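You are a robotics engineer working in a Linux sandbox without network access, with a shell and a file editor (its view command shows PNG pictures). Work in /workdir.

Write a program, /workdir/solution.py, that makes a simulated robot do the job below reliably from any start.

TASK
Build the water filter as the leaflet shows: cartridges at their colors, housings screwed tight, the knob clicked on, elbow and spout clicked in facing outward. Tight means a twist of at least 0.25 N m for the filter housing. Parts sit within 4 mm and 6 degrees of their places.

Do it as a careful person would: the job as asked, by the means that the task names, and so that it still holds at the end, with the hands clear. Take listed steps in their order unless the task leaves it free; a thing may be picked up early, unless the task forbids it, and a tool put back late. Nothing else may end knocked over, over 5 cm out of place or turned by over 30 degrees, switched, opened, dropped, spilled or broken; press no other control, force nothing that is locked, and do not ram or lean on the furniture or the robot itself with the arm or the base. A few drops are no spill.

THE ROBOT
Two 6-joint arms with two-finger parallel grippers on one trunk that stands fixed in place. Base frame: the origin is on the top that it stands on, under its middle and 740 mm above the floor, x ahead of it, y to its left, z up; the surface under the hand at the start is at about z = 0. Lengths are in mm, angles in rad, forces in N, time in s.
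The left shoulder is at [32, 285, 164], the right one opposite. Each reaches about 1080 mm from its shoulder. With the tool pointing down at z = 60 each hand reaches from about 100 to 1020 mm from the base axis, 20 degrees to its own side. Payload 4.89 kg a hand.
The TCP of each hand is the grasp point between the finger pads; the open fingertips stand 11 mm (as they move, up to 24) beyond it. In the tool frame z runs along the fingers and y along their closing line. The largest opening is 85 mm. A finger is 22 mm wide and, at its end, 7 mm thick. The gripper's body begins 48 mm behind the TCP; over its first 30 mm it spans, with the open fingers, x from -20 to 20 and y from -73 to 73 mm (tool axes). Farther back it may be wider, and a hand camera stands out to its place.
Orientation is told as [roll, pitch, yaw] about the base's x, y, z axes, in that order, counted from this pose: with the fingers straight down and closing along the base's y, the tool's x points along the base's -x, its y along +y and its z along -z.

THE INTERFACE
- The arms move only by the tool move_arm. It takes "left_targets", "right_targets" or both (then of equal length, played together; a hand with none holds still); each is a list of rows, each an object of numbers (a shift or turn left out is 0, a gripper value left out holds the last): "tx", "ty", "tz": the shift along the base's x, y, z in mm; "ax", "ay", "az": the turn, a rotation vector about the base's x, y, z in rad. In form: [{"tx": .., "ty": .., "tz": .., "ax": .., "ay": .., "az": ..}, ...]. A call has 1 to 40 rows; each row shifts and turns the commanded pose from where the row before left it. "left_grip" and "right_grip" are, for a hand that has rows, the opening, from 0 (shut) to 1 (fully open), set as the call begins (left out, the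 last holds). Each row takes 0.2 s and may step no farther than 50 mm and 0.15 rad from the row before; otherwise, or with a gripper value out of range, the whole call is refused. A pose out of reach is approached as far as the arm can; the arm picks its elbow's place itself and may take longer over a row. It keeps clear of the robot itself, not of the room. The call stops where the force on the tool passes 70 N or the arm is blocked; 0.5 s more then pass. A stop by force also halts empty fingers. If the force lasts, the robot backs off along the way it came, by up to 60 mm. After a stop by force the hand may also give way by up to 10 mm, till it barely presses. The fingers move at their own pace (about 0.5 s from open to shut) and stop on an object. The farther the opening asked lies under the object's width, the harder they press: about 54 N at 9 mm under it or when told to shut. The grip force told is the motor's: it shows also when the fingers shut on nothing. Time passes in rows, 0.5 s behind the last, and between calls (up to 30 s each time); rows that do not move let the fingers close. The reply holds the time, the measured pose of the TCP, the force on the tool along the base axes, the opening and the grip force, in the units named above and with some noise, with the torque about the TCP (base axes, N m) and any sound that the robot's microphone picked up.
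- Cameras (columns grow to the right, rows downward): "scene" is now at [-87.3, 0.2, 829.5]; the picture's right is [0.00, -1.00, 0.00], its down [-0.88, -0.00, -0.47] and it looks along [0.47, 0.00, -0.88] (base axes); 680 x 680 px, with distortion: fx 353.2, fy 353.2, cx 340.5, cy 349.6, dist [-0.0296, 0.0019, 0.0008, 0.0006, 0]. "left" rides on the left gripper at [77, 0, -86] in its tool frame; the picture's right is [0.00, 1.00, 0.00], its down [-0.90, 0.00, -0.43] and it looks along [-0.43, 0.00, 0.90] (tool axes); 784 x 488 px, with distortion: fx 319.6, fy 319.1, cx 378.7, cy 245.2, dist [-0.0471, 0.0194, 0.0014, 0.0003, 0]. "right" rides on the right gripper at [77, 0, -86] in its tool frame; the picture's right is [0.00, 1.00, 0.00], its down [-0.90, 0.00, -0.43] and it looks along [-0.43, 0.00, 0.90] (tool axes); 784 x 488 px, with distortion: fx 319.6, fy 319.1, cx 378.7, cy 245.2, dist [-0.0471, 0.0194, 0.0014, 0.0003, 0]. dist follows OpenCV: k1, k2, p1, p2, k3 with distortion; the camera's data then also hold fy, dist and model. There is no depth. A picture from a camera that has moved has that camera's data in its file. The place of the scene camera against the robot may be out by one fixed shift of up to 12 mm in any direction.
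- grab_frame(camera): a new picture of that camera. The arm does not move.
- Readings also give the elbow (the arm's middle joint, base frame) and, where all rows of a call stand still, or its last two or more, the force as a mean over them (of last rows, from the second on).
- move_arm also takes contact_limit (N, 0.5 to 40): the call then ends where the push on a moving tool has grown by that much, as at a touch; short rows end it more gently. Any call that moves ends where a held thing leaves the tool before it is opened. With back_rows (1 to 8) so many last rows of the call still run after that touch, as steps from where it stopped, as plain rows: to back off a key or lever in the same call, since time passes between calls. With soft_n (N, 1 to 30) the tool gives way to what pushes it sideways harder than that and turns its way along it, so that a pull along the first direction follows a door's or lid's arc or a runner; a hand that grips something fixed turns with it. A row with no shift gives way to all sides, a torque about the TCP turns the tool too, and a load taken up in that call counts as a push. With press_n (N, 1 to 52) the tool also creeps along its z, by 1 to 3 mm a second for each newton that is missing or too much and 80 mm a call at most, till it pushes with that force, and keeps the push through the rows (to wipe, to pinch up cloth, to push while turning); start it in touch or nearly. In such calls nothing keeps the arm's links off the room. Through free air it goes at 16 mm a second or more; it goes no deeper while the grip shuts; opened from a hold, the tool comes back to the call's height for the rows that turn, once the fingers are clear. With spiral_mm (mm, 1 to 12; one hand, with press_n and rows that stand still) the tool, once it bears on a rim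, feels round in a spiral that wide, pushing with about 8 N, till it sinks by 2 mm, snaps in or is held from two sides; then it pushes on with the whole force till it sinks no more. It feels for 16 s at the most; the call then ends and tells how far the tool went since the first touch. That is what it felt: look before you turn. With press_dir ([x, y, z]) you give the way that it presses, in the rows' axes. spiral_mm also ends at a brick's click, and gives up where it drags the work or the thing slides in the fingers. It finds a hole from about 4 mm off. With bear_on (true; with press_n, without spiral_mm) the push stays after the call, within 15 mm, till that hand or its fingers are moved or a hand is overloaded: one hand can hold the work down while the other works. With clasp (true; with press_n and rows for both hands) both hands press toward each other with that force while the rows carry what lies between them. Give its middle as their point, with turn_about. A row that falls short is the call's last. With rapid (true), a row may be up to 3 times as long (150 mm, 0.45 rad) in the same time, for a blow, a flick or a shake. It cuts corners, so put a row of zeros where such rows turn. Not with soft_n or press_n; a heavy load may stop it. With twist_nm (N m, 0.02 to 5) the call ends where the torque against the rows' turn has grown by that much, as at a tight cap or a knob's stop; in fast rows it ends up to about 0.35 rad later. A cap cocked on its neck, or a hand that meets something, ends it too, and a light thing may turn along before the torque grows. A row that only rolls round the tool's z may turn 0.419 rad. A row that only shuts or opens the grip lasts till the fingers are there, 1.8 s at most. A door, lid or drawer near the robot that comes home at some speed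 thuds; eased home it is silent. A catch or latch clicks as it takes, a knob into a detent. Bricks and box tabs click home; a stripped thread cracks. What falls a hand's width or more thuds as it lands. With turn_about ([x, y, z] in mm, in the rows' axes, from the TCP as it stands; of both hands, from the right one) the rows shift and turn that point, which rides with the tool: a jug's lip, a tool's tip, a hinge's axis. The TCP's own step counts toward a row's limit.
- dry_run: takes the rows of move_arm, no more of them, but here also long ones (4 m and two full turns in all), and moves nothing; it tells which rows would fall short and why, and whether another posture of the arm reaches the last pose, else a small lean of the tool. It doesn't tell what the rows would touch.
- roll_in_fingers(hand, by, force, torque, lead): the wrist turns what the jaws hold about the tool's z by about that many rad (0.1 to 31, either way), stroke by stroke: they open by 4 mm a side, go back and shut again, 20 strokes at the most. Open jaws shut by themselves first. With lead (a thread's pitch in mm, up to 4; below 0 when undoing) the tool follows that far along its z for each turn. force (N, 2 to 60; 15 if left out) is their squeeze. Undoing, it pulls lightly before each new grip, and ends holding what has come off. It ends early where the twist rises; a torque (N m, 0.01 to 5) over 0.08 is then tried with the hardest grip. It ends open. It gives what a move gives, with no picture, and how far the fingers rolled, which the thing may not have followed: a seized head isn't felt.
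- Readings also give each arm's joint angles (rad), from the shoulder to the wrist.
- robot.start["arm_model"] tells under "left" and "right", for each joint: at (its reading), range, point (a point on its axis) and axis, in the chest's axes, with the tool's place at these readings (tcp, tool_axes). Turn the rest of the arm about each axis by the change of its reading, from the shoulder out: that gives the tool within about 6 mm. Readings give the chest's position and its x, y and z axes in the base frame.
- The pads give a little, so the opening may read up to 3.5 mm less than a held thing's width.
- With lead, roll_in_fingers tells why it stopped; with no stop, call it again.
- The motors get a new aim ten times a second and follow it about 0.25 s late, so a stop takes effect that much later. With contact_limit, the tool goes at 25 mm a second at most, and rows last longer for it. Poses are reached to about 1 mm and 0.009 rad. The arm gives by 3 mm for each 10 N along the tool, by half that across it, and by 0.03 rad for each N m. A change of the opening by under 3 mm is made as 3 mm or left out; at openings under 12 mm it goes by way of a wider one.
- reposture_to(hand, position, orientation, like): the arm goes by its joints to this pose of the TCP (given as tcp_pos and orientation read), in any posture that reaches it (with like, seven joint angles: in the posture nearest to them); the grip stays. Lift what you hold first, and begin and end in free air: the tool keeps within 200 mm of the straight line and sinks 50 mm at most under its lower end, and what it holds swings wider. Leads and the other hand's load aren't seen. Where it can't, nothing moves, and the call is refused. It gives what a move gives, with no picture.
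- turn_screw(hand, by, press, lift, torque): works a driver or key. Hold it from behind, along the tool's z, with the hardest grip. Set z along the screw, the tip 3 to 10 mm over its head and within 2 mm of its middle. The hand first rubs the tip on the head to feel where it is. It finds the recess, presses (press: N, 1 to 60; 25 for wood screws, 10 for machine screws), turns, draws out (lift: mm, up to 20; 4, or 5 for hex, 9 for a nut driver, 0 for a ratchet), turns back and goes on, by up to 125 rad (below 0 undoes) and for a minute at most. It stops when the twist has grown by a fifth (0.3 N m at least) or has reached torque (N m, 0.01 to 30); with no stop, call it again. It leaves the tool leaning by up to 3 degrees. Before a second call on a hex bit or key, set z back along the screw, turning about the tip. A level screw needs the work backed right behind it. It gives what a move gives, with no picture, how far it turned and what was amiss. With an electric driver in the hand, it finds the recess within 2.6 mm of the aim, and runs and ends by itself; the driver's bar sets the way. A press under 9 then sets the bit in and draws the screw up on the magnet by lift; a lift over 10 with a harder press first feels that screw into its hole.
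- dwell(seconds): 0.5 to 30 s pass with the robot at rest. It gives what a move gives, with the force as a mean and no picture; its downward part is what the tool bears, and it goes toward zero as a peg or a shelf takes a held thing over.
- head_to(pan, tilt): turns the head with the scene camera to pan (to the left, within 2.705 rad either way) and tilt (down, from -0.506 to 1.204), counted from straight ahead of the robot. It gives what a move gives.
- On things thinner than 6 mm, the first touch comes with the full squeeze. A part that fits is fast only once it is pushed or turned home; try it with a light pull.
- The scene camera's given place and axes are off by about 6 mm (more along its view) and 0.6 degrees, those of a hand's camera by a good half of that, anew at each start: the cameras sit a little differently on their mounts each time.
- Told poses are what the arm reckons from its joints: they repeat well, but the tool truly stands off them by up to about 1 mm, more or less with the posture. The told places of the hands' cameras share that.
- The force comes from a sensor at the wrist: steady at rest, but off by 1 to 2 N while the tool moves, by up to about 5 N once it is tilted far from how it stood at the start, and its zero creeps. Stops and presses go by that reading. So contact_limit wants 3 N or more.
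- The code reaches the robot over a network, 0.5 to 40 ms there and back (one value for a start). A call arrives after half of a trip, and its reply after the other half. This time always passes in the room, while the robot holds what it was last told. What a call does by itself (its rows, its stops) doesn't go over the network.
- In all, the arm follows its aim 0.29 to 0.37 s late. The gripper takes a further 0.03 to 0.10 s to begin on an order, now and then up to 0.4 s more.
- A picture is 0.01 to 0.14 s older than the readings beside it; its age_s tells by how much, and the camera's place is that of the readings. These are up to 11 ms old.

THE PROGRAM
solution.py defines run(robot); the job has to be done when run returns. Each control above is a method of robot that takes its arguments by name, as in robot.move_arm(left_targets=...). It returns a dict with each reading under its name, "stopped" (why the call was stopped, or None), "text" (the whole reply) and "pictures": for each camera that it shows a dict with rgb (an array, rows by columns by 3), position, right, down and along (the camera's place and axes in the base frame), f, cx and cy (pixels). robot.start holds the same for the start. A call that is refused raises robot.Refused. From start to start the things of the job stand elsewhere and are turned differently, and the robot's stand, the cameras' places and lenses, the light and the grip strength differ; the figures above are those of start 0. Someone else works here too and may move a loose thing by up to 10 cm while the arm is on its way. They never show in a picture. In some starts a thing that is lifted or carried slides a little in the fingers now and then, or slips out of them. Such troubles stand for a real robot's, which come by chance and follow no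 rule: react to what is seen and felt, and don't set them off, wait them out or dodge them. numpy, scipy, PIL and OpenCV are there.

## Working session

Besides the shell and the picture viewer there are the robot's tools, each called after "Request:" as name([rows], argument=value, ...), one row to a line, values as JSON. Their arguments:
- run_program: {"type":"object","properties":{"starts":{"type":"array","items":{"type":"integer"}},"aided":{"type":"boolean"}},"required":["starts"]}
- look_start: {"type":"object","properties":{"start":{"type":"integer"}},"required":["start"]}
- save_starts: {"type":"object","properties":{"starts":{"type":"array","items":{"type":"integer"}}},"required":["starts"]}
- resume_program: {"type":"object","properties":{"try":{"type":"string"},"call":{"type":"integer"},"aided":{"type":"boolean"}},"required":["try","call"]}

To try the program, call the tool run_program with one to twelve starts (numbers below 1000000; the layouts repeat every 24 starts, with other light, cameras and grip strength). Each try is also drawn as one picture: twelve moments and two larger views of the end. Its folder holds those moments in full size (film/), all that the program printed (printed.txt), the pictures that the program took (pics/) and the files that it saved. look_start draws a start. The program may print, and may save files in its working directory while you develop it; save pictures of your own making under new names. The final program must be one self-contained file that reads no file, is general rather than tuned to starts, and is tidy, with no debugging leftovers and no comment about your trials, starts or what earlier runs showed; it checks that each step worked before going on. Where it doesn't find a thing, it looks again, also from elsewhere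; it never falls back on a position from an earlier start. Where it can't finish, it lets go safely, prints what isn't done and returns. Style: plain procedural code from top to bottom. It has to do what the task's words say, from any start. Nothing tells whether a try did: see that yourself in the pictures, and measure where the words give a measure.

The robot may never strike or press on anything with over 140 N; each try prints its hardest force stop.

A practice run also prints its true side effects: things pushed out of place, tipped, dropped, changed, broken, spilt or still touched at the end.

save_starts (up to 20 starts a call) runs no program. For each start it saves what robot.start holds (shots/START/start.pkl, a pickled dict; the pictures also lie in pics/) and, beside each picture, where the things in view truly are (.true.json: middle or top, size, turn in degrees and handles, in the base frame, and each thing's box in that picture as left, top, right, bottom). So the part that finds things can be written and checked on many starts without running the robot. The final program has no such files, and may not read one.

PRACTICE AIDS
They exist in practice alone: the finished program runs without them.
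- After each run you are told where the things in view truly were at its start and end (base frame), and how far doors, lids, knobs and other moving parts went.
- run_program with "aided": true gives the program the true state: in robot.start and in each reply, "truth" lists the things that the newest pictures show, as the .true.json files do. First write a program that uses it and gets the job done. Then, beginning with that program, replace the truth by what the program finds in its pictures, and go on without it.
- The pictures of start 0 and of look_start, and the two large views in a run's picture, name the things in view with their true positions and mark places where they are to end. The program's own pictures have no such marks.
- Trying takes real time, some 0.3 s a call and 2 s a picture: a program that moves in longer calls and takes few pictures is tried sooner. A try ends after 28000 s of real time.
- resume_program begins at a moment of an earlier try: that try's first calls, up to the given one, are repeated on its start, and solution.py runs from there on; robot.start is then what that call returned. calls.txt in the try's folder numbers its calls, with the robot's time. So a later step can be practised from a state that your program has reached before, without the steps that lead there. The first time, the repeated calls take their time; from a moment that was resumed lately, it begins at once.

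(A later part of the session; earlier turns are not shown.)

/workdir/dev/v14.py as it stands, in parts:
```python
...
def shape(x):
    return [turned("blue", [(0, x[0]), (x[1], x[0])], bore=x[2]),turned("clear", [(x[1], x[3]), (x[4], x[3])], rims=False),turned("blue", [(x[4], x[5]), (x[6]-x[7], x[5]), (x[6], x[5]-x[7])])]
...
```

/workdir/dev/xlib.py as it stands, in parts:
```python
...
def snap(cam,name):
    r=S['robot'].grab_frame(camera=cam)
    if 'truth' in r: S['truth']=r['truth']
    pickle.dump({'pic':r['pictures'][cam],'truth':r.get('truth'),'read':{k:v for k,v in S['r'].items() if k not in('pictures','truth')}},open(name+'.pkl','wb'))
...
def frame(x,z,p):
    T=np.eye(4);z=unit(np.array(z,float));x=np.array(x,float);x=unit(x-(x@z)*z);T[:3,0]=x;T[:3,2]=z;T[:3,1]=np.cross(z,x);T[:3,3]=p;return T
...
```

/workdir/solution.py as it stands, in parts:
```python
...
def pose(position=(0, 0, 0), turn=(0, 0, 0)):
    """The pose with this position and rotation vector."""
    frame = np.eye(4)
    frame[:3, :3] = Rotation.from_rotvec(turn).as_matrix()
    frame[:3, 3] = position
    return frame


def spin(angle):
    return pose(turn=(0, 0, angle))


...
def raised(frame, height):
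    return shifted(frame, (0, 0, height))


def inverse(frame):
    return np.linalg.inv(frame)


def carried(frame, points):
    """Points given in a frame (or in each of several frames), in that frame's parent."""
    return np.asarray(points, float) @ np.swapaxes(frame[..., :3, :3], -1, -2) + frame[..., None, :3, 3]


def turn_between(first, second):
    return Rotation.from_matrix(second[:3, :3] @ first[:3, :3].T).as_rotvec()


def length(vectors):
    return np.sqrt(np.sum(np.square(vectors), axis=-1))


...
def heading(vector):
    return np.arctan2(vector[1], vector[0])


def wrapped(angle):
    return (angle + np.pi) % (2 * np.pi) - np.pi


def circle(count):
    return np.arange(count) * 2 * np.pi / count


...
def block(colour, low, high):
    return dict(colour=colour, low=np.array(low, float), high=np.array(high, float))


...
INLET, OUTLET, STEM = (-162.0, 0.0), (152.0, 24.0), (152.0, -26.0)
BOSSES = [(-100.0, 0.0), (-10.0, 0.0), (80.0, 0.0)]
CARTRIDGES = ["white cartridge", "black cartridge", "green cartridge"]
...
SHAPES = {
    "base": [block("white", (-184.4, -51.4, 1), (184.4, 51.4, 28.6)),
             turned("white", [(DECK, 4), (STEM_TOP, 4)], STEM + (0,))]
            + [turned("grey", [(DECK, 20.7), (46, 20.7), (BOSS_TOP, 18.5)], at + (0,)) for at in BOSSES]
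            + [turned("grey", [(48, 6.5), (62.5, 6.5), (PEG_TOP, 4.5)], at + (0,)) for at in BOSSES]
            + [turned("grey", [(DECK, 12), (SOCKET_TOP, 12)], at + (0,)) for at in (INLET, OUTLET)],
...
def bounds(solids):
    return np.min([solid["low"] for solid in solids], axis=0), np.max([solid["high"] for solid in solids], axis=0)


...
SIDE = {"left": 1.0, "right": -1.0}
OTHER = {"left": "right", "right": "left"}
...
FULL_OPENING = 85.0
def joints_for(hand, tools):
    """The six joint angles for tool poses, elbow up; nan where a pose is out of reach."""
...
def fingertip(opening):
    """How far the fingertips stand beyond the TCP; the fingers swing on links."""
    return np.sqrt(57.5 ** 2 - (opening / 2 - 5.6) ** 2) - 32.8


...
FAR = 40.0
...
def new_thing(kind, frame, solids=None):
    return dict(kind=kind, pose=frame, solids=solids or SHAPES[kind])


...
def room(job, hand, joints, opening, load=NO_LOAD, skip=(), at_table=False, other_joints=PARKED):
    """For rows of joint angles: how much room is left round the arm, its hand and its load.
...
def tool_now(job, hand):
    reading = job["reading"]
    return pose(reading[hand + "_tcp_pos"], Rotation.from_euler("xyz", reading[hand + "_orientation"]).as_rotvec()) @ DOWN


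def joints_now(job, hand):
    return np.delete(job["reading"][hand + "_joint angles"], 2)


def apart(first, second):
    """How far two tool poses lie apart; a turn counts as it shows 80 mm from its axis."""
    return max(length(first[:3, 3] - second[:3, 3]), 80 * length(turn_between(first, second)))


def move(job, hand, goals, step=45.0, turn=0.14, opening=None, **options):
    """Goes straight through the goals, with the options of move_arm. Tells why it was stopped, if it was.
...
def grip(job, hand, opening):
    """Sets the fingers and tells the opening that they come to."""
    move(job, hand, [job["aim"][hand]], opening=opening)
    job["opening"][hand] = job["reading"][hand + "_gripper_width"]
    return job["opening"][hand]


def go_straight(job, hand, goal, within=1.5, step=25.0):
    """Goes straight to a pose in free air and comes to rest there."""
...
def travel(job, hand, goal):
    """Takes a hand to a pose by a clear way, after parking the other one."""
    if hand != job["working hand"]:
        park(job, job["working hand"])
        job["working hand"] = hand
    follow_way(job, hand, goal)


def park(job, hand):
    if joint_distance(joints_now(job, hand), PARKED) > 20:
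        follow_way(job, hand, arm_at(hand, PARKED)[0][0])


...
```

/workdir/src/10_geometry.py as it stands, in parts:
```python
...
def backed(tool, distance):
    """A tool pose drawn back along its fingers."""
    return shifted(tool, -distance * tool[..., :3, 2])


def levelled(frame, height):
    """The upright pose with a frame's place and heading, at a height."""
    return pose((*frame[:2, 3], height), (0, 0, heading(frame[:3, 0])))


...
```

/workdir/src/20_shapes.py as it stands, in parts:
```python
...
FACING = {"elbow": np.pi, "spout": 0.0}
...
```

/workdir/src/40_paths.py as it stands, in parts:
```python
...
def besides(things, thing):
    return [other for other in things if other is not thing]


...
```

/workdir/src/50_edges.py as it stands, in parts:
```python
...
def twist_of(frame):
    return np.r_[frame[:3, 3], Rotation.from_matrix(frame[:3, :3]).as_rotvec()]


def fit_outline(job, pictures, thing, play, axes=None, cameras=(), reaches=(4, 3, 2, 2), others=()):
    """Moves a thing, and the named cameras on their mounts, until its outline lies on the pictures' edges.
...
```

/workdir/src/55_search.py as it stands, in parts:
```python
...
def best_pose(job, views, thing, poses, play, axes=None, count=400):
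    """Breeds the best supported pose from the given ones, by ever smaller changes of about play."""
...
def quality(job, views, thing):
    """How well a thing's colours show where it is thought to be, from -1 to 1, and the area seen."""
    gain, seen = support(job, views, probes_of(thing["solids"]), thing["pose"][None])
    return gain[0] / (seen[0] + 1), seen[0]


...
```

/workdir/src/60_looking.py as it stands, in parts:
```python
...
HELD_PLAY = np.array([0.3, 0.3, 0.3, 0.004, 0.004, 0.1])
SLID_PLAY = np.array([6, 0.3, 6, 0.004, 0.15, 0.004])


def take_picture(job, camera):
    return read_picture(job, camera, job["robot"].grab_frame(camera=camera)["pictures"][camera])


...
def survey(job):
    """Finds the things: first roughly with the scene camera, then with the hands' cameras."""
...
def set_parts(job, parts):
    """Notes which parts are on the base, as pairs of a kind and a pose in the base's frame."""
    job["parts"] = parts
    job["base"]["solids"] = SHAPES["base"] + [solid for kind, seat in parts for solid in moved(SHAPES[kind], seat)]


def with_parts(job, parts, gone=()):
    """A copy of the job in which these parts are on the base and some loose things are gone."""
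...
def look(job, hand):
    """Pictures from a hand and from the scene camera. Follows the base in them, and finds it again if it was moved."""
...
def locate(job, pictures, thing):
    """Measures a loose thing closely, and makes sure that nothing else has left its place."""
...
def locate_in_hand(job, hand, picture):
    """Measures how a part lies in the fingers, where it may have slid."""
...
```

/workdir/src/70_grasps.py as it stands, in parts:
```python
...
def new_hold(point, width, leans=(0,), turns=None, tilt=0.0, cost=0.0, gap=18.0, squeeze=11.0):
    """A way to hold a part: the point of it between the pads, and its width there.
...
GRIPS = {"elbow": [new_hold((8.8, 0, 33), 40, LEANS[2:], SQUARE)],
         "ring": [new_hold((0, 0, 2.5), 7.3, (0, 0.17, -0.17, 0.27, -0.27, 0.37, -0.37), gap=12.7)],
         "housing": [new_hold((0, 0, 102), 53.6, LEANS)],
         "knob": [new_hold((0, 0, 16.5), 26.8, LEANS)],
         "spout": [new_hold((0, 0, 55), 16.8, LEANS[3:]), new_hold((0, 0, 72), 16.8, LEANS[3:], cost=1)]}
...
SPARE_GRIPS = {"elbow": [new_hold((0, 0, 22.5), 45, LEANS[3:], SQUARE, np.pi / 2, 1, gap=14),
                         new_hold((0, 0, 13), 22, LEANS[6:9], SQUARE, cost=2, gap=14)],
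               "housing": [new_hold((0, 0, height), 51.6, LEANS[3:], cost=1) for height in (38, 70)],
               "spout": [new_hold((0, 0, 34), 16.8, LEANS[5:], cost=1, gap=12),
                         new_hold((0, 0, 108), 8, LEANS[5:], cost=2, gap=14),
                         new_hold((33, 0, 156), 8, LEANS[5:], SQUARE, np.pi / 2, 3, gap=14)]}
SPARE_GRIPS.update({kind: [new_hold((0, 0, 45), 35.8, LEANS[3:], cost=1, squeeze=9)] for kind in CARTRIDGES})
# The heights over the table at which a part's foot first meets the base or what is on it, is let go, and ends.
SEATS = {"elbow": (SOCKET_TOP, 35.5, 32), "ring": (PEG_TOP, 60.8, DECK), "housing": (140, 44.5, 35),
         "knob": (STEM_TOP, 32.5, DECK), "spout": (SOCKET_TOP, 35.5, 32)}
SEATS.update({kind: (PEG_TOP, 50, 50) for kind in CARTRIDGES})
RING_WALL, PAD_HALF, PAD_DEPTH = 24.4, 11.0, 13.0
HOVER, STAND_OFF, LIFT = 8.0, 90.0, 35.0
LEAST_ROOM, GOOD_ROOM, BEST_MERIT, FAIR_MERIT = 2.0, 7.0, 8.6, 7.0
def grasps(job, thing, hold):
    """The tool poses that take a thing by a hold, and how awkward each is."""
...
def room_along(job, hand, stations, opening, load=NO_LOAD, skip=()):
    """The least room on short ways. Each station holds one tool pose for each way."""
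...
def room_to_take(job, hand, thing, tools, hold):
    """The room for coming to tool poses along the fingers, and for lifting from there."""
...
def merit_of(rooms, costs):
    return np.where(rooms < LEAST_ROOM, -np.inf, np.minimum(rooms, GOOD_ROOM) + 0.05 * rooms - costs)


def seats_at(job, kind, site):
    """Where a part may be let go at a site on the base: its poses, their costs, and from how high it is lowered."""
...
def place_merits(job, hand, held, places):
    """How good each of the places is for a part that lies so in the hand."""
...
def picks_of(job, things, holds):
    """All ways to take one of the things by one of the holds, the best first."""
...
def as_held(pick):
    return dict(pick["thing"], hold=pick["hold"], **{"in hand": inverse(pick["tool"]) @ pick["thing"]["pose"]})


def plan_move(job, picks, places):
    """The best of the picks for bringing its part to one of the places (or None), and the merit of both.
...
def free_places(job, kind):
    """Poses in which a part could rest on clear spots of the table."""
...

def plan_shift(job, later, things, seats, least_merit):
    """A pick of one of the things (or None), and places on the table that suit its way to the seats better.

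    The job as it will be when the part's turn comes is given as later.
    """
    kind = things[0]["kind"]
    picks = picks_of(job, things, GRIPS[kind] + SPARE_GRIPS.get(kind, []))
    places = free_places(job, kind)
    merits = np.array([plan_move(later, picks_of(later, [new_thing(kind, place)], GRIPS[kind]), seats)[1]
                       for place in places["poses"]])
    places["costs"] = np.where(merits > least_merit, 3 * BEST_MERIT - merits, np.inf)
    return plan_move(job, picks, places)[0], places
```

```bash
cd /workdir; python3 - <<'E'
p='/workdir/src/70_grasps.py';s=open(p).read()
a=s.index('def plan_shift(');
s=s[:a]+'''def better_places(job, later, kind, seats):
    """Free places, each costing what it lacks for bringing a part from there to the seats when the job is as later."""
    places = free_places(job, kind)
    for i, place in enumerate(places["poses"]):
        picks = picks_of(later, [new_thing(kind, place)], GRIPS[kind])
        places["costs"][i] = 2 * BEST_MERIT - plan_move(later, picks, seats)[1]
    return places


def plan_stroke(job, hold, turn):
    """The hand and tool pose that turn the newest part on the base farthest toward a turn, and how far."""
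    part, without = newest_part(job), with_parts(job, job["parts"][:-1])
    angles = np.linspace(0, turn, int(abs(turn) / 0.25) + 2)
    swept = (part["pose"] @ spin(angles) @ inverse(part["pose"]))[:, None] @ grasps(job, part, hold)[0]
    strokes = []
    for hand in SIDE:
        stations = [backed(swept, distance).reshape(-1, 4, 4) for distance in (0, 45, STAND_OFF)]
        rooms = room_along(without, hand, stations, hold["opening"]).reshape(swept.shape[:2])
        rooms[1:][np.abs(np.diff(joints_for(hand, swept)[..., 5], axis=0)) > 1] = -FAR
        merits = merit_of(np.minimum.accumulate(rooms), 2 * (hand != job["working hand"]) - 6 * np.abs(angles)[:, None])
        far, start = np.unravel_index(np.argmax(merits), merits.shape)
        strokes.append((merits.max(), hand, swept[0, start], angles[far]))
    merit, *stroke = max(strokes, key=lambda stroke: stroke[0])
    if merit == -np.inf:
        raise RuntimeError("no hand gets at the %s from above" % part["kind"])
    return stroke
'''
s=s.replace('RING_WALL, PAD_HALF, PAD_DEPTH = 24.4','RING_WALL, PAD_HALF, PAD_DEPTH = 23.3')
s=s.replace('''# The heights over the table at''','''# The holds from above on parts that stand on the base.
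TOP_GRIPS = {"elbow": new_hold((0, 0, 33), 22, turns=(0,)), "housing": new_hold((0, 0, 104), 53.6),
             "spout": new_hold((-3, 0, 106), 8, turns=(0,), gap=20)}
# The heights over the table at''')
open(p,'w').write(s)
p='/workdir/src/60_looking.py';s=open(p).read()
s+='''

def newest_part(job):
    kind, seat = job["parts"][-1]
    return new_thing(kind, job["base"]["pose"] @ seat)


def reseat(job, seat):
    set_parts(job, job["parts"][:-1] + [(job["parts"][-1][0], seat)])


def inspect(job, hand):
    """Measures the newest part on the base, notes its heading and gives its pose in the base's frame."""
    pictures = look(job, hand)
    part, (kind, seat) = newest_part(job), job["parts"][-1]
    others = with_parts(job, job["parts"][:-1])["things"]
    views = [(picture, picture["free"]) for picture in pictures]
    axes = part["pose"]
    choices = [part]
    if kind in FACING:
        choices.append(dict(part, pose=best_pose(job, views, part, axes @ spin(circle(36)), SEAT_PLAY / 3, axes, 100)))
    if kind == "ring":
        choices.append(dict(part, pose=best_pose(job, views, part, raised(axes, 8)[None], ASKEW_PLAY)))
    shares = []
    for choice in choices:
        met, count = fit_outline(job, pictures, choice, ANY_WAY if kind == "ring" else SEAT_PLAY, axes, reaches=(6, 4, 2, 2), others=others).sum(axis=1)
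        shares.append(met / (count + 5))
    log("  inspect", kind, np.array(shares), count, np.array(quality(job, views, part)), *[twist_of(inverse(axes) @ t["pose"]) * (1, 1, 1, 57, 57, 57) for t in choices])
    found = inverse(job["base"]["pose"]) @ choices[np.argmax(shares)]["pose"]
    if max(shares) < 0.2:
        set_parts(job, job["parts"][:-1])
        raise RuntimeError("the %s is not on the base" % kind)
    reseat(job, pose(seat[:3, 3], (0, 0, heading(found[:3, 0]))))
    return found
'''
s=s.replace('''

def take_picture''','''SEAT_PLAY = np.array([0.7, 0.7, 2, 0.02, 0.02, 0.2])
ASKEW_PLAY = np.array([3, 3, 5, 0.25, 0.25, 0])


def take_picture''',1).replace('0.004])\nSEAT','0.004])\nSEAT').replace('0.15, 0.004])SEAT_PLAY','0.15, 0.004])\nSEAT_PLAY')
open(p,'w').write(s)
E
grep -n "PLAY =" src/60_looking.py
cat > src/80_handling.py <<'E'


# ---------------------------------------------------------------- taking parts and putting them down

def feel_way(job, hand, goal, step=1.2, limit=5):
    """Goes slowly toward a pose until something is touched. Tells how far short of it the tool is."""
    move(job, hand, [goal], step, contact_limit=limit)
    log("  feel", (tool_now(job, hand) - goal)[:3, 3], job["reading"][hand + "_force"], (job["reading"]["stopped"] or "")[:40])
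    return length((tool_now(job, hand) - goal)[:3, 3])


def come_near(job, hand, tool, opening):
    grip(job, hand, opening)
    travel(job, hand, backed(tool, STAND_OFF))


def let_go(job, hand, opening):
    grip(job, hand, opening)
    job["held"][hand] = None
    go_straight(job, hand, backed(job["aim"][hand], STAND_OFF), within=5)


def grasp_like(job, thing, hold, tool):
    """The tool pose for a hold that is like one planned before the thing was measured anew; None if none is."""
    tools = [other for other in grasps(job, thing, hold)[0] if apart(other, tool) < 15]
    return min(tools, key=lambda other: apart(other, tool), default=None)


def close_on(job, hand, kind, hold, tool):
    """Comes to a tool pose along the fingers and shuts them on a part."""
    if kind == "ring":
        # It only stays between fingertips that are just clear of what it lies on.
        go_straight(job, hand, backed(tool, 7), within=0.8)
        short = feel_way(job, hand, backed(tool, -5), 0.4, 3.5) - 5
        go_straight(job, hand, raised(tool_now(job, hand), 0.9), within=0.35)
    else:
        go_straight(job, hand, backed(tool, 32), within=0.8)
        short = feel_way(job, hand, tool, 3)
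    if short > 3:
        raise RuntimeError("something is in the way to the " + kind)
    width = grip(job, hand, hold["shut"])
    log("  closed", kind, width, job["reading"][hand + "_finger_force"])
    if abs(width - hold["width"]) > 3.5:
        raise RuntimeError("the fingers missed the " + kind)


def fetch(job, things, holds, places):
    """Takes up the one of the things that can best be brought to one of the places. Gives the hand."""
    for _ in range(4):
        pick = plan_move(job, picks_of(job, things, holds), places)[0]
        if pick is None:
            break
        hand, thing, hold = pick["hand"], pick["thing"], pick["hold"]
        log("fetch", thing["kind"], hand, thing["pose"][:3, 3], "lie", as_held(pick)["in hand"][:3, 2], "merit", round(pick["merit"], 1))
        come_near(job, hand, pick["tool"], hold["opening"])
        locate(job, look(job, hand), thing)
        tool = grasp_like(job, thing, hold, pick["tool"])
        if tool is not None and room_to_take(job, hand, thing, tool[None], hold)[0] > 0.5:
            close_on(job, hand, thing["kind"], hold, tool)
            thing.update(as_held(dict(pick, tool=tool)), leans=False)
            job["held"][hand], job["things"] = thing, besides(job["things"], thing)
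            go_straight(job, hand, raised(tool, LIFT), step=8)
            return hand
    raise RuntimeError("there is no way to take the " + things[0]["kind"])


def still_holds(job, hand):
    held = job["held"][hand]
    return held is not None and abs(job["reading"][hand + "_gripper_width"] - held["hold"]["width"]) < 4


def carry_over(job, hand, places):
    """Carries the held part over the best of the places, and gives that place."""
    held = job["held"][hand]
    merits = place_merits(job, hand, held, places)
    if merits.max() == -np.inf:
        raise RuntimeError("there is no room to put down the " + held["kind"])
    place = places["poses"][np.argmax(merits)]
    travel(job, hand, raised(place, places["rise"] + LIFT) @ inverse(held["in hand"]))
    if not still_holds(job, hand):
        raise RuntimeError("the %s has slipped out" % held["kind"])
    return place


def put_on_table(job, hand, places):
    held, place = job["held"][hand], carry_over(job, hand, places)
    locate_in_hand(job, hand, look(job, hand)[0])
    go_straight(job, hand, raised(place, 15) @ inverse(held["in hand"]))
    feel_way(job, hand, raised(place, -3) @ inverse(held["in hand"]), 0.7, 3.5)
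    held["pose"] = place
    job["things"].append(held)
    let_go(job, hand, held["hold"]["opening"])


def line_up(job, hand, site, height):
    """Holds the part upright over a site, its foot at a height. False if that is not near where it is."""
    held = job["held"][hand]
    for _ in range(4):
        locate_in_hand(job, hand, look(job, hand)[0])
        seat = levelled(held["pose"], held["pose"][2, 3])
        seat[:2, 3] = carried(job["base"]["pose"], (*site, 0))[0, :2]
        if apart(seat @ inverse(held["in hand"]), tool_now(job, hand)) > 15:
            return False
        seat[2, 3] = height
        miss = apart(seat, held["pose"])
        log("  line up", (seat - held["pose"])[:3, 3])
        go_straight(job, hand, seat @ inverse(held["in hand"]), within=0.5, step=8)
        if miss < 0.8:
            break
    return True


def put_on_base(job, hand, site):
    """Lowers the held part to its site. Where it meets a rim, it is raised and tried a little to one side."""
    held = job["held"][hand]
    kind, (first_touch, height, end_height) = held["kind"], SEATS[held["kind"]]
    carry_over(job, hand, seats_at(job, kind, site))
    for aside in [(0, 0), (0, 0)] + list(1.4 * np.c_[np.cos(2 * circle(7)), np.sin(2 * circle(7))]):
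        if not line_up(job, hand, np.add(site, aside), first_touch + HOVER):
            carry_over(job, hand, seats_at(job, kind, site))
            continue
        hover = job["aim"][hand]
        if feel_way(job, hand, raised(hover, height - first_touch - HOVER)) < 3:
            if kind != "ring" or line_up(job, hand, site, height):
                break
        go_straight(job, hand, hover, step=5)
    else:
        raise RuntimeError("the %s does not go into its place" % kind)
    turn = heading((inverse(job["base"]["pose"]) @ held["pose"])[:3, 0])
    set_parts(job, job["parts"] + [(kind, pose(site + (end_height if kind == "ring" else height,), (0, 0, turn)))])
    let_go(job, hand, 13 if kind == "ring" else held["hold"]["opening"])
    inspect(job, hand)


def get_clear(job):
    """Puts down what the working hand holds, opens it and draws it back from whatever it is at."""
    hand = job["working hand"]
    if still_holds(job, hand):
        try:
            feel_way(job, hand, raised(tool_now(job, hand), 20), 4, 15)
            put_on_table(job, hand, free_places(job, job["held"][hand]["kind"]))
        except (RuntimeError, job["robot"].Refused):
            feel_way(job, hand, raised(tool_now(job, hand), -tool_now(job, hand)[2, 3]), 2)
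    job["held"][hand] = None
    grip(job, hand, min(job["reading"][hand + "_gripper_width"] + 14, FULL_OPENING))
    for _ in range(3):
        if room(job, hand, joints_now(job, hand)[None], job["opening"][hand])[0] < 25 and tool_now(job, hand)[2, 3] < 200:
            feel_way(job, hand, backed(tool_now(job, hand), 30), 5, 15)
E
cat > src/90_steps.py <<'E'


# ---------------------------------------------------------------- fastening the parts

TIGHT_TWIST, LEAST_TWIST = 0.6, 0.42


def come_over(job, hold, turn=0.0):
    """Brings a hand over the newest part and measures that. Gives the hand, its pose for the hold and how far it can turn."""
    for _ in range(3):
        hand, tool, reach = plan_stroke(job, hold, turn)
        come_near(job, hand, tool, hold["opening"])
        inspect(job, hand)
        tool = grasp_like(job, newest_part(job), hold, tool)
        if tool is not None:
            return hand, tool, reach
    raise RuntimeError("the %s does not stay where it is" % job["parts"][-1][0])


def turn_part(job, hand, angle, step, **options):
    """Turns the hand with the newest part about that part's axis. Tells why it was stopped, if it was."""
    axes, before = newest_part(job)["pose"], tool_now(job, hand)
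    angles = np.linspace(0, angle, int(abs(angle) / step) + 2)
    goals = axes @ spin(np.r_[angles[1:], angle, angle]) @ inverse(axes) @ job["aim"][hand]
    stopped = move(job, hand, goals, **options)
    reseat(job, job["parts"][-1][1] @ spin(turn_between(before, tool_now(job, hand))[2]))
    log("  turn", round(angle, 2), (tool_now(job, hand) - before)[:3, 3], job["reading"][hand + "_force"], job["reading"][hand + "_torque"], (stopped or "")[:40])
    return stopped


def foot_height(job, hand, tool, hold):
    """The height of the newest part's foot, if the hand is at it as it would be in this pose for a hold."""
    return job["parts"][-1][1][2, 3] + tool_now(job, hand)[2, 3] - tool[2, 3]


def touch_top(job):
    """Sets shut fingertips on the top of the newest part. Gives the hand and how far the TCP is over the part's foot."""
    top = bounds(SHAPES[job["parts"][-1][0]])[1][2]
    hand, tool, _ = come_over(job, new_hold((0, 0, top + PAD_DEPTH), 0, gap=0))
    go_straight(job, hand, backed(tool, 14), within=0.8)
    feel_way(job, hand, backed(tool, -14), 0.8)
    return hand, top + fingertip(0)


def facing_error(job):
    kind, seat = job["parts"][-1]
    return wrapped(FACING[kind] - heading(seat[:3, 0]))


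def turn_outward(job):
    kind = job["parts"][-1][0]
    hold = TOP_GRIPS[kind]
    for _ in range(6):
        hand, tool, reach = come_over(job, hold, facing_error(job))
        log("facing", round(57.3 * facing_error(job), 1), round(57.3 * reach))
        if abs(facing_error(job)) < 0.03:
            return
        close_on(job, hand, kind, hold, tool)
        turn_part(job, hand, np.clip(facing_error(job), -abs(reach) - 0.05, abs(reach) + 0.05), 0.1, twist_nm=0.3)
        let_go(job, hand, hold["opening"])
    raise RuntimeError("the %s does not turn outward" % kind)


def click_in(job):
    """Turns the newest part outward if it has a facing, and presses it ever harder until it is heard to snap."""
    kind = job["parts"][-1][0]
    if kind in FACING:
        turn_outward(job)
    if kind == "spout":
        hand, tool, _ = come_over(job, TOP_GRIPS[kind])
        close_on(job, hand, kind, TOP_GRIPS[kind], tool)
        over_foot = tool[2, 3] - job["parts"][-1][1][2, 3]
    else:
        hand, over_foot = touch_top(job)
    for force in 20, 35, 50:
        move(job, hand, [job["aim"][hand]] * 10, press_n=force)
        snapped = "heard: snap" in job["reading"]["text"]
        foot = tool_now(job, hand)[2, 3] - over_foot
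        log("press", force, snapped, round(foot, 2), job["reading"][hand + "_force"])
        if snapped:
            break
    let_go(job, hand, TOP_GRIPS[kind]["opening"] if kind == "spout" else 0)
    if not snapped and foot > SEATS[kind][2] + 0.8:
        raise RuntimeError("the %s does not click in" % kind)
    reseat(job, levelled(job["parts"][-1][1], SEATS[kind][2]))
    inspect(job, hand)
    if kind in FACING and abs(facing_error(job)) > 0.09:
        print("The %s faces %.0f degrees aside." % (kind, np.degrees(facing_error(job))))


def screw_stroke(job, turn):
    """Turns the housing as far as one hold allows, pressing lightly. Tells whether its twist rose."""
    hold = TOP_GRIPS["housing"]
    hand, tool, reach = come_over(job, hold, turn)
    close_on(job, hand, "housing", hold, tool)
    stopped = turn_part(job, hand, reach, 0.1, press_n=8, twist_nm=0.15 if turn < 0 else 1.0)
    seat = job["parts"][-1][1]
    height = seat[2, 3] + tool_now(job, hand)[2, 3] - tool[2, 3]
    reseat(job, levelled(seat, np.clip(height, SEATS["housing"][2], SEATS["housing"][1])))
    let_go(job, hand, hold["opening"])
    return bool(stopped)


def screw_tight(job):
    """Screws the housing down clockwise, makes sure that it is at the deck, and tightens it in small steps."""
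    for _ in range(14):
        if screw_stroke(job, -6.0):
            hand, over_foot = touch_top(job)
            foot = tool_now(job, hand)[2, 3] - over_foot
            log("housing foot", round(foot, 2))
            let_go(job, hand, 0)
            reseat(job, levelled(job["parts"][-1][1], foot))
            if foot < SEATS["housing"][2] + 2.5:
                break
            # It has caught askew.
            screw_stroke(job, 3.0)
    else:
        raise RuntimeError("the housing does not screw down")
    hold = TOP_GRIPS["housing"]
    hand, tool, reach = come_over(job, hold, -0.8)
    at_rest, twist = job["reading"][hand + "_torque"][2], 0.0
    close_on(job, hand, "housing", hold, tool)
    for _ in range(int(-reach / 0.02)):
        turn_part(job, hand, -0.02, 0.03, press_n=16)
        twist = max(twist, job["reading"][hand + "_torque"][2] - at_rest)
        if twist > TIGHT_TWIST:
            break
    let_go(job, hand, hold["opening"])
    if twist < LEAST_TWIST:
        raise RuntimeError("the housing does not get tight")


# ---------------------------------------------------------------- the job

STEPS = ([("elbow", INLET)] + [("ring", boss) for boss in BOSSES] + list(zip(CARTRIDGES, BOSSES))
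         + [("housing", boss) for boss in BOSSES] + [("knob", STEM), ("spout", OUTLET)])


def things_like(job, kind):
    return [thing for thing in job["things"] if thing["kind"] == kind]


def make_way(job):
    """Moves each part to a better spot now that could not be brought well to the base when its turn comes."""
    parts, gone = list(job["parts"]), []
    for kind, site in STEPS[len(parts):]:
        later = with_parts(job, parts, gone)
        things, seats = things_like(later, kind), seats_at(later, kind, site)
        pick, merit = plan_move(later, picks_of(later, things, GRIPS[kind]), seats)
        gone.append(pick and pick["thing"])
        if merit < FAIR_MERIT:
            holds, places = GRIPS[kind] + SPARE_GRIPS.get(kind, []), better_places(job, later, kind, seats)
            if plan_move(job, picks_of(job, things, holds), places)[1] > merit + 3:
                log("shift", kind, merit)
                hand = fetch(job, things, holds, places)
                gone[-1] = job["held"][hand]
                put_on_table(job, hand, places)
        parts.append((kind, pose(site + (SEATS[kind][2],)) @ spin(FACING.get(kind, 0))))


def new_job(robot):
    job = dict(robot=robot, reading=robot.start, things=[], base=new_thing("base"), parts=[], calibrated=False, surveys=0,
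               mounts={camera: pose() for camera in ("scene", *SIDE)}, tints={}, held=dict.fromkeys(SIDE))
    job["opening"] = {hand: robot.start[hand + "_gripper_width"] for hand in SIDE}
    job["aim"] = {hand: tool_now(job, hand) for hand in SIDE}
    # Until the table has been seen: where there may be walls and the leaflet.
    job["walls"] = [new_thing("walls", solids=[block("", (775, -2000, -100), (2000, 2000, 2000)),
                                               block("", (-500, 640, -100), (2000, 2000, 2000)),
                                               block("", (600, -400, 0), (800, 400, 270))])]
    job["self margin"], job["working hand"] = 10, "left"
    return job


def run(robot):
    job, done = new_job(robot), 0
    watch(job)
    for _ in range(8):
        try:
            survey(job)
            make_way(job)
            for kind, site in STEPS[done:]:
                log("== step", done, kind, job["reading"]["t"])
                if len(job["parts"]) == done:
                    hand = fetch(job, things_like(job, kind), GRIPS[kind], seats_at(job, kind, site))
                    put_on_base(job, hand, site)
                if kind == "housing":
                    screw_tight(job)
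                elif kind in ("elbow", "knob", "spout"):
                    click_in(job)
                done += 1
            break
        except (RuntimeError, robot.Refused) as trouble:
            print("Trouble: %s. Looking again." % trouble)
            log("TROUBLE", trouble, job["reading"]["text"][-300:])
            get_clear(job)
    for hand in job["working hand"], OTHER[job["working hand"]]:
        try:
            park(job, hand)
        except (RuntimeError, robot.Refused) as trouble:
            print("The %s arm stays where it is: %s." % (hand, trouble))
    print("Not done: " + ", ".join(kind for kind, _ in STEPS[done:]) if STEPS[done:] else "The filter is built.")
E
python3 - <<'E'
p='/workdir/src/90_steps.py';s=open(p).read()
a=s.index('def foot_height');b=s.index('def touch_top');s=s[:a]+s[b:]
open(p,'w').write(s)
E
cat > dev/shim.py <<'E'


np.set_printoptions(precision=2, suppress=True, linewidth=250)
import pickle, time
DEV = dict(calls=0, truth={}, t0=time.time())
def log(*a):
    with open('log.txt', 'a') as f: print('%4d' % DEV['calls'], *a, file=f)
    if DEV.get('job') and str(a[0]).startswith(('== step', 'TROUBLE', 'fetch')):
        pickle.dump({k: v for k, v in DEV['job'].items() if k not in ('robot', 'reading')}, open('job%d.pkl' % DEV['calls'], 'wb'))
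class Watched:
    def __init__(s, r): s.r = r; s.Refused = r.Refused; s.start = r.start
    def __getattr__(s, n):
        def f(**k):
            DEV['calls'] += 1
            r = getattr(s.r, n)(**k)
            for t in r.get('truth') or []: DEV['truth'].setdefault(t['name'], {})[t.get('id', tuple(t['centre']))] = t
            if n == 'grab_frame':
                p = dict(r['pictures'][k['camera']]); p.pop('rgb')
                with open('frames.pkl', 'ab') as g: pickle.dump(dict(call=DEV['calls'], camera=k['camera'], pic=p, truth=r.get('truth'), before={a: b for a, b in DEV['job']['reading'].items() if a not in ('pictures', 'truth', 'text', 'arm_model')}, job={a: DEV['job'][a] for a in ('mounts', 'tints', 'parts', 'held', 'base')}, things=[(t['kind'], t['pose']) for t in DEV['job']['things']]), g)
            if 'heard' in r.get('text', ''): log('   HEARD', r['text'][r['text'].index('heard'):][:60].replace('\n', ' '))
            return r
        return f
def watch(job):
    DEV['job'] = job; job['robot'] = Watched(job['robot'])
E
cat > dev/mk.sh <<'E'
cd /workdir; cat src/*.py dev/shim.py $1 > solution.py; python3 -m pyflakes solution.py 2>/dev/null; python3 -c "import ast;ast.parse(open('solution.py').read())"
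E
sh dev/mk.sh; sed -n 8,22p src/60_looking.py
```

```text
13:BASE_PLAY = np.array([3, 3, 0.3, 0.001, 0.001, 0.02])
14:HELD_PLAY = np.array([0.3, 0.3, 0.3, 0.004, 0.004, 0.1])
15:SLID_PLAY = np.array([6, 0.3, 6, 0.004, 0.15, 0.004])
16:SEAT_PLAY = np.array([0.7, 0.7, 2, 0.02, 0.02, 0.2])
17:ASKEW_PLAY = np.array([3, 3, 5, 0.25, 0.25, 0])
UNSEEN = new_thing("unseen", solids=[block("", (160, -700, 0), (800, 700, 120)), block("", (380, -700, 0), (800, 700, 175))])
# For the left hand: points on the table to look at, with the hand's heading; the right hand mirrors them.
SURVEY_VIEWS = [((240, 410), 1.57), ((500, 420), 0.4), ((420, 170), 0.0)]
SECOND_VIEWS = [((300, 540), 0.8), ((620, 380), -0.8), ((330, 270), -1.6), ((230, 30), 0.8)]
CALIBRATION_VIEWS = [(175, -2.2), (260, -0.8), (175, 0.8), (260, 2.2)]
BASE_PLAY = np.array([3, 3, 0.3, 0.001, 0.001, 0.02])
HELD_PLAY = np.array([0.3, 0.3, 0.3, 0.004, 0.004, 0.1])
SLID_PLAY = np.array([6, 0.3, 6, 0.004, 0.15, 0.004])
SEAT_PLAY = np.array([0.7, 0.7, 2, 0.02, 0.02, 0.2])
ASKEW_PLAY = np.array([3, 3, 5, 0.25, 0.25, 0])


def take_picture(job, camera):
    return read_picture(job, camera, job["robot"].grab_frame(camera=camera)["pictures"][camera])
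```

Request:
run_program(starts=[18], aided=true)

```text
start 18: the program ran to its end; ended at 2028 s after 1023 calls; force stops 0; side effects: none; picture: runs/036_start18/film.png
truly, at the start (base frame, mm): water filter base middle [152.0, -38.0, 33.0], turned -92.0 degrees; seal ring middle [326.0, -237.0, 15.0], turned -98.0 degrees; white filter cartridge middle [260.0, 303.0, 45.0], turned 141.0 degrees; seal ring middle [314.0, -321.0, 15.0], turned -98.0 degrees; black filter cartridge middle [273.0, 471.0, 45.0], turned 110.0 degrees; seal ring middle [302.0, -404.0, 15.0], turned -98.0 degrees; green filter cartridge middle [177.0, 356.0, 45.0], turned 7.0 degrees; filter housing middle [315.0, 182.0, 28.0], turned -94.0 degrees; filter housing middle [379.0, 379.0, 28.0], turned -35.0 degrees; filter housing middle [426.0, 263.0, 57.0], turned -94.0 degrees; inlet elbow middle [438.0, -126.0, 9.0], turned -161.0 degrees; flow knob middle [353.0, -60.0, 11.0], turned 148.0 degrees; filter spout middle [487.0, -435.0, 89.0], turned -97.0 degrees; water filter leaflet middle [590.0, -45.0, 133.0], turned -90.0 degrees; spout holder middle [504.0, -380.0, 11.0], turned -117.0 degrees; seal rest middle [314.0, -321.0, 6.0], turned -98.0 degrees
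truly, at the end (base frame, mm): water filter base middle [150.0, -40.0, 33.0], turned -92.0 degrees; white filter cartridge middle [153.0, 60.0, 95.0], turned -27.0 degrees; black filter cartridge middle [150.0, -30.0, 95.0], turned 176.0 degrees; green filter cartridge middle [148.0, -119.0, 95.0], turned 141.0 degrees; filter housing middle [147.0, -120.0, 92.0], turned -21.0 degrees; filter housing middle [150.0, -30.0, 92.0], turned -38.0 degrees; filter housing middle [152.0, 60.0, 92.0], turned -146.0 degrees; inlet elbow middle [154.0, 131.0, 55.0], turned -93.0 degrees; flow knob middle [119.0, -191.0, 41.0], turned 128.0 degrees; filter spout middle [487.0, -435.0, 89.0], turned -97.0 degrees
Trouble: the black cartridge does not go into its place. Looking again.
Trouble: the spout is not where it was. Looking again.
Trouble: the spout is not where it was. Looking again.
Trouble: the spout is not where it was. Looking again.
Trouble: the right arm finds no clear way. Looking again.
Trouble: the spout is not where it was. Looking again.
Trouble: the spout is not where it was. Looking again.
Trouble: the spout is not where it was. Looking again.
Not done: spout
```

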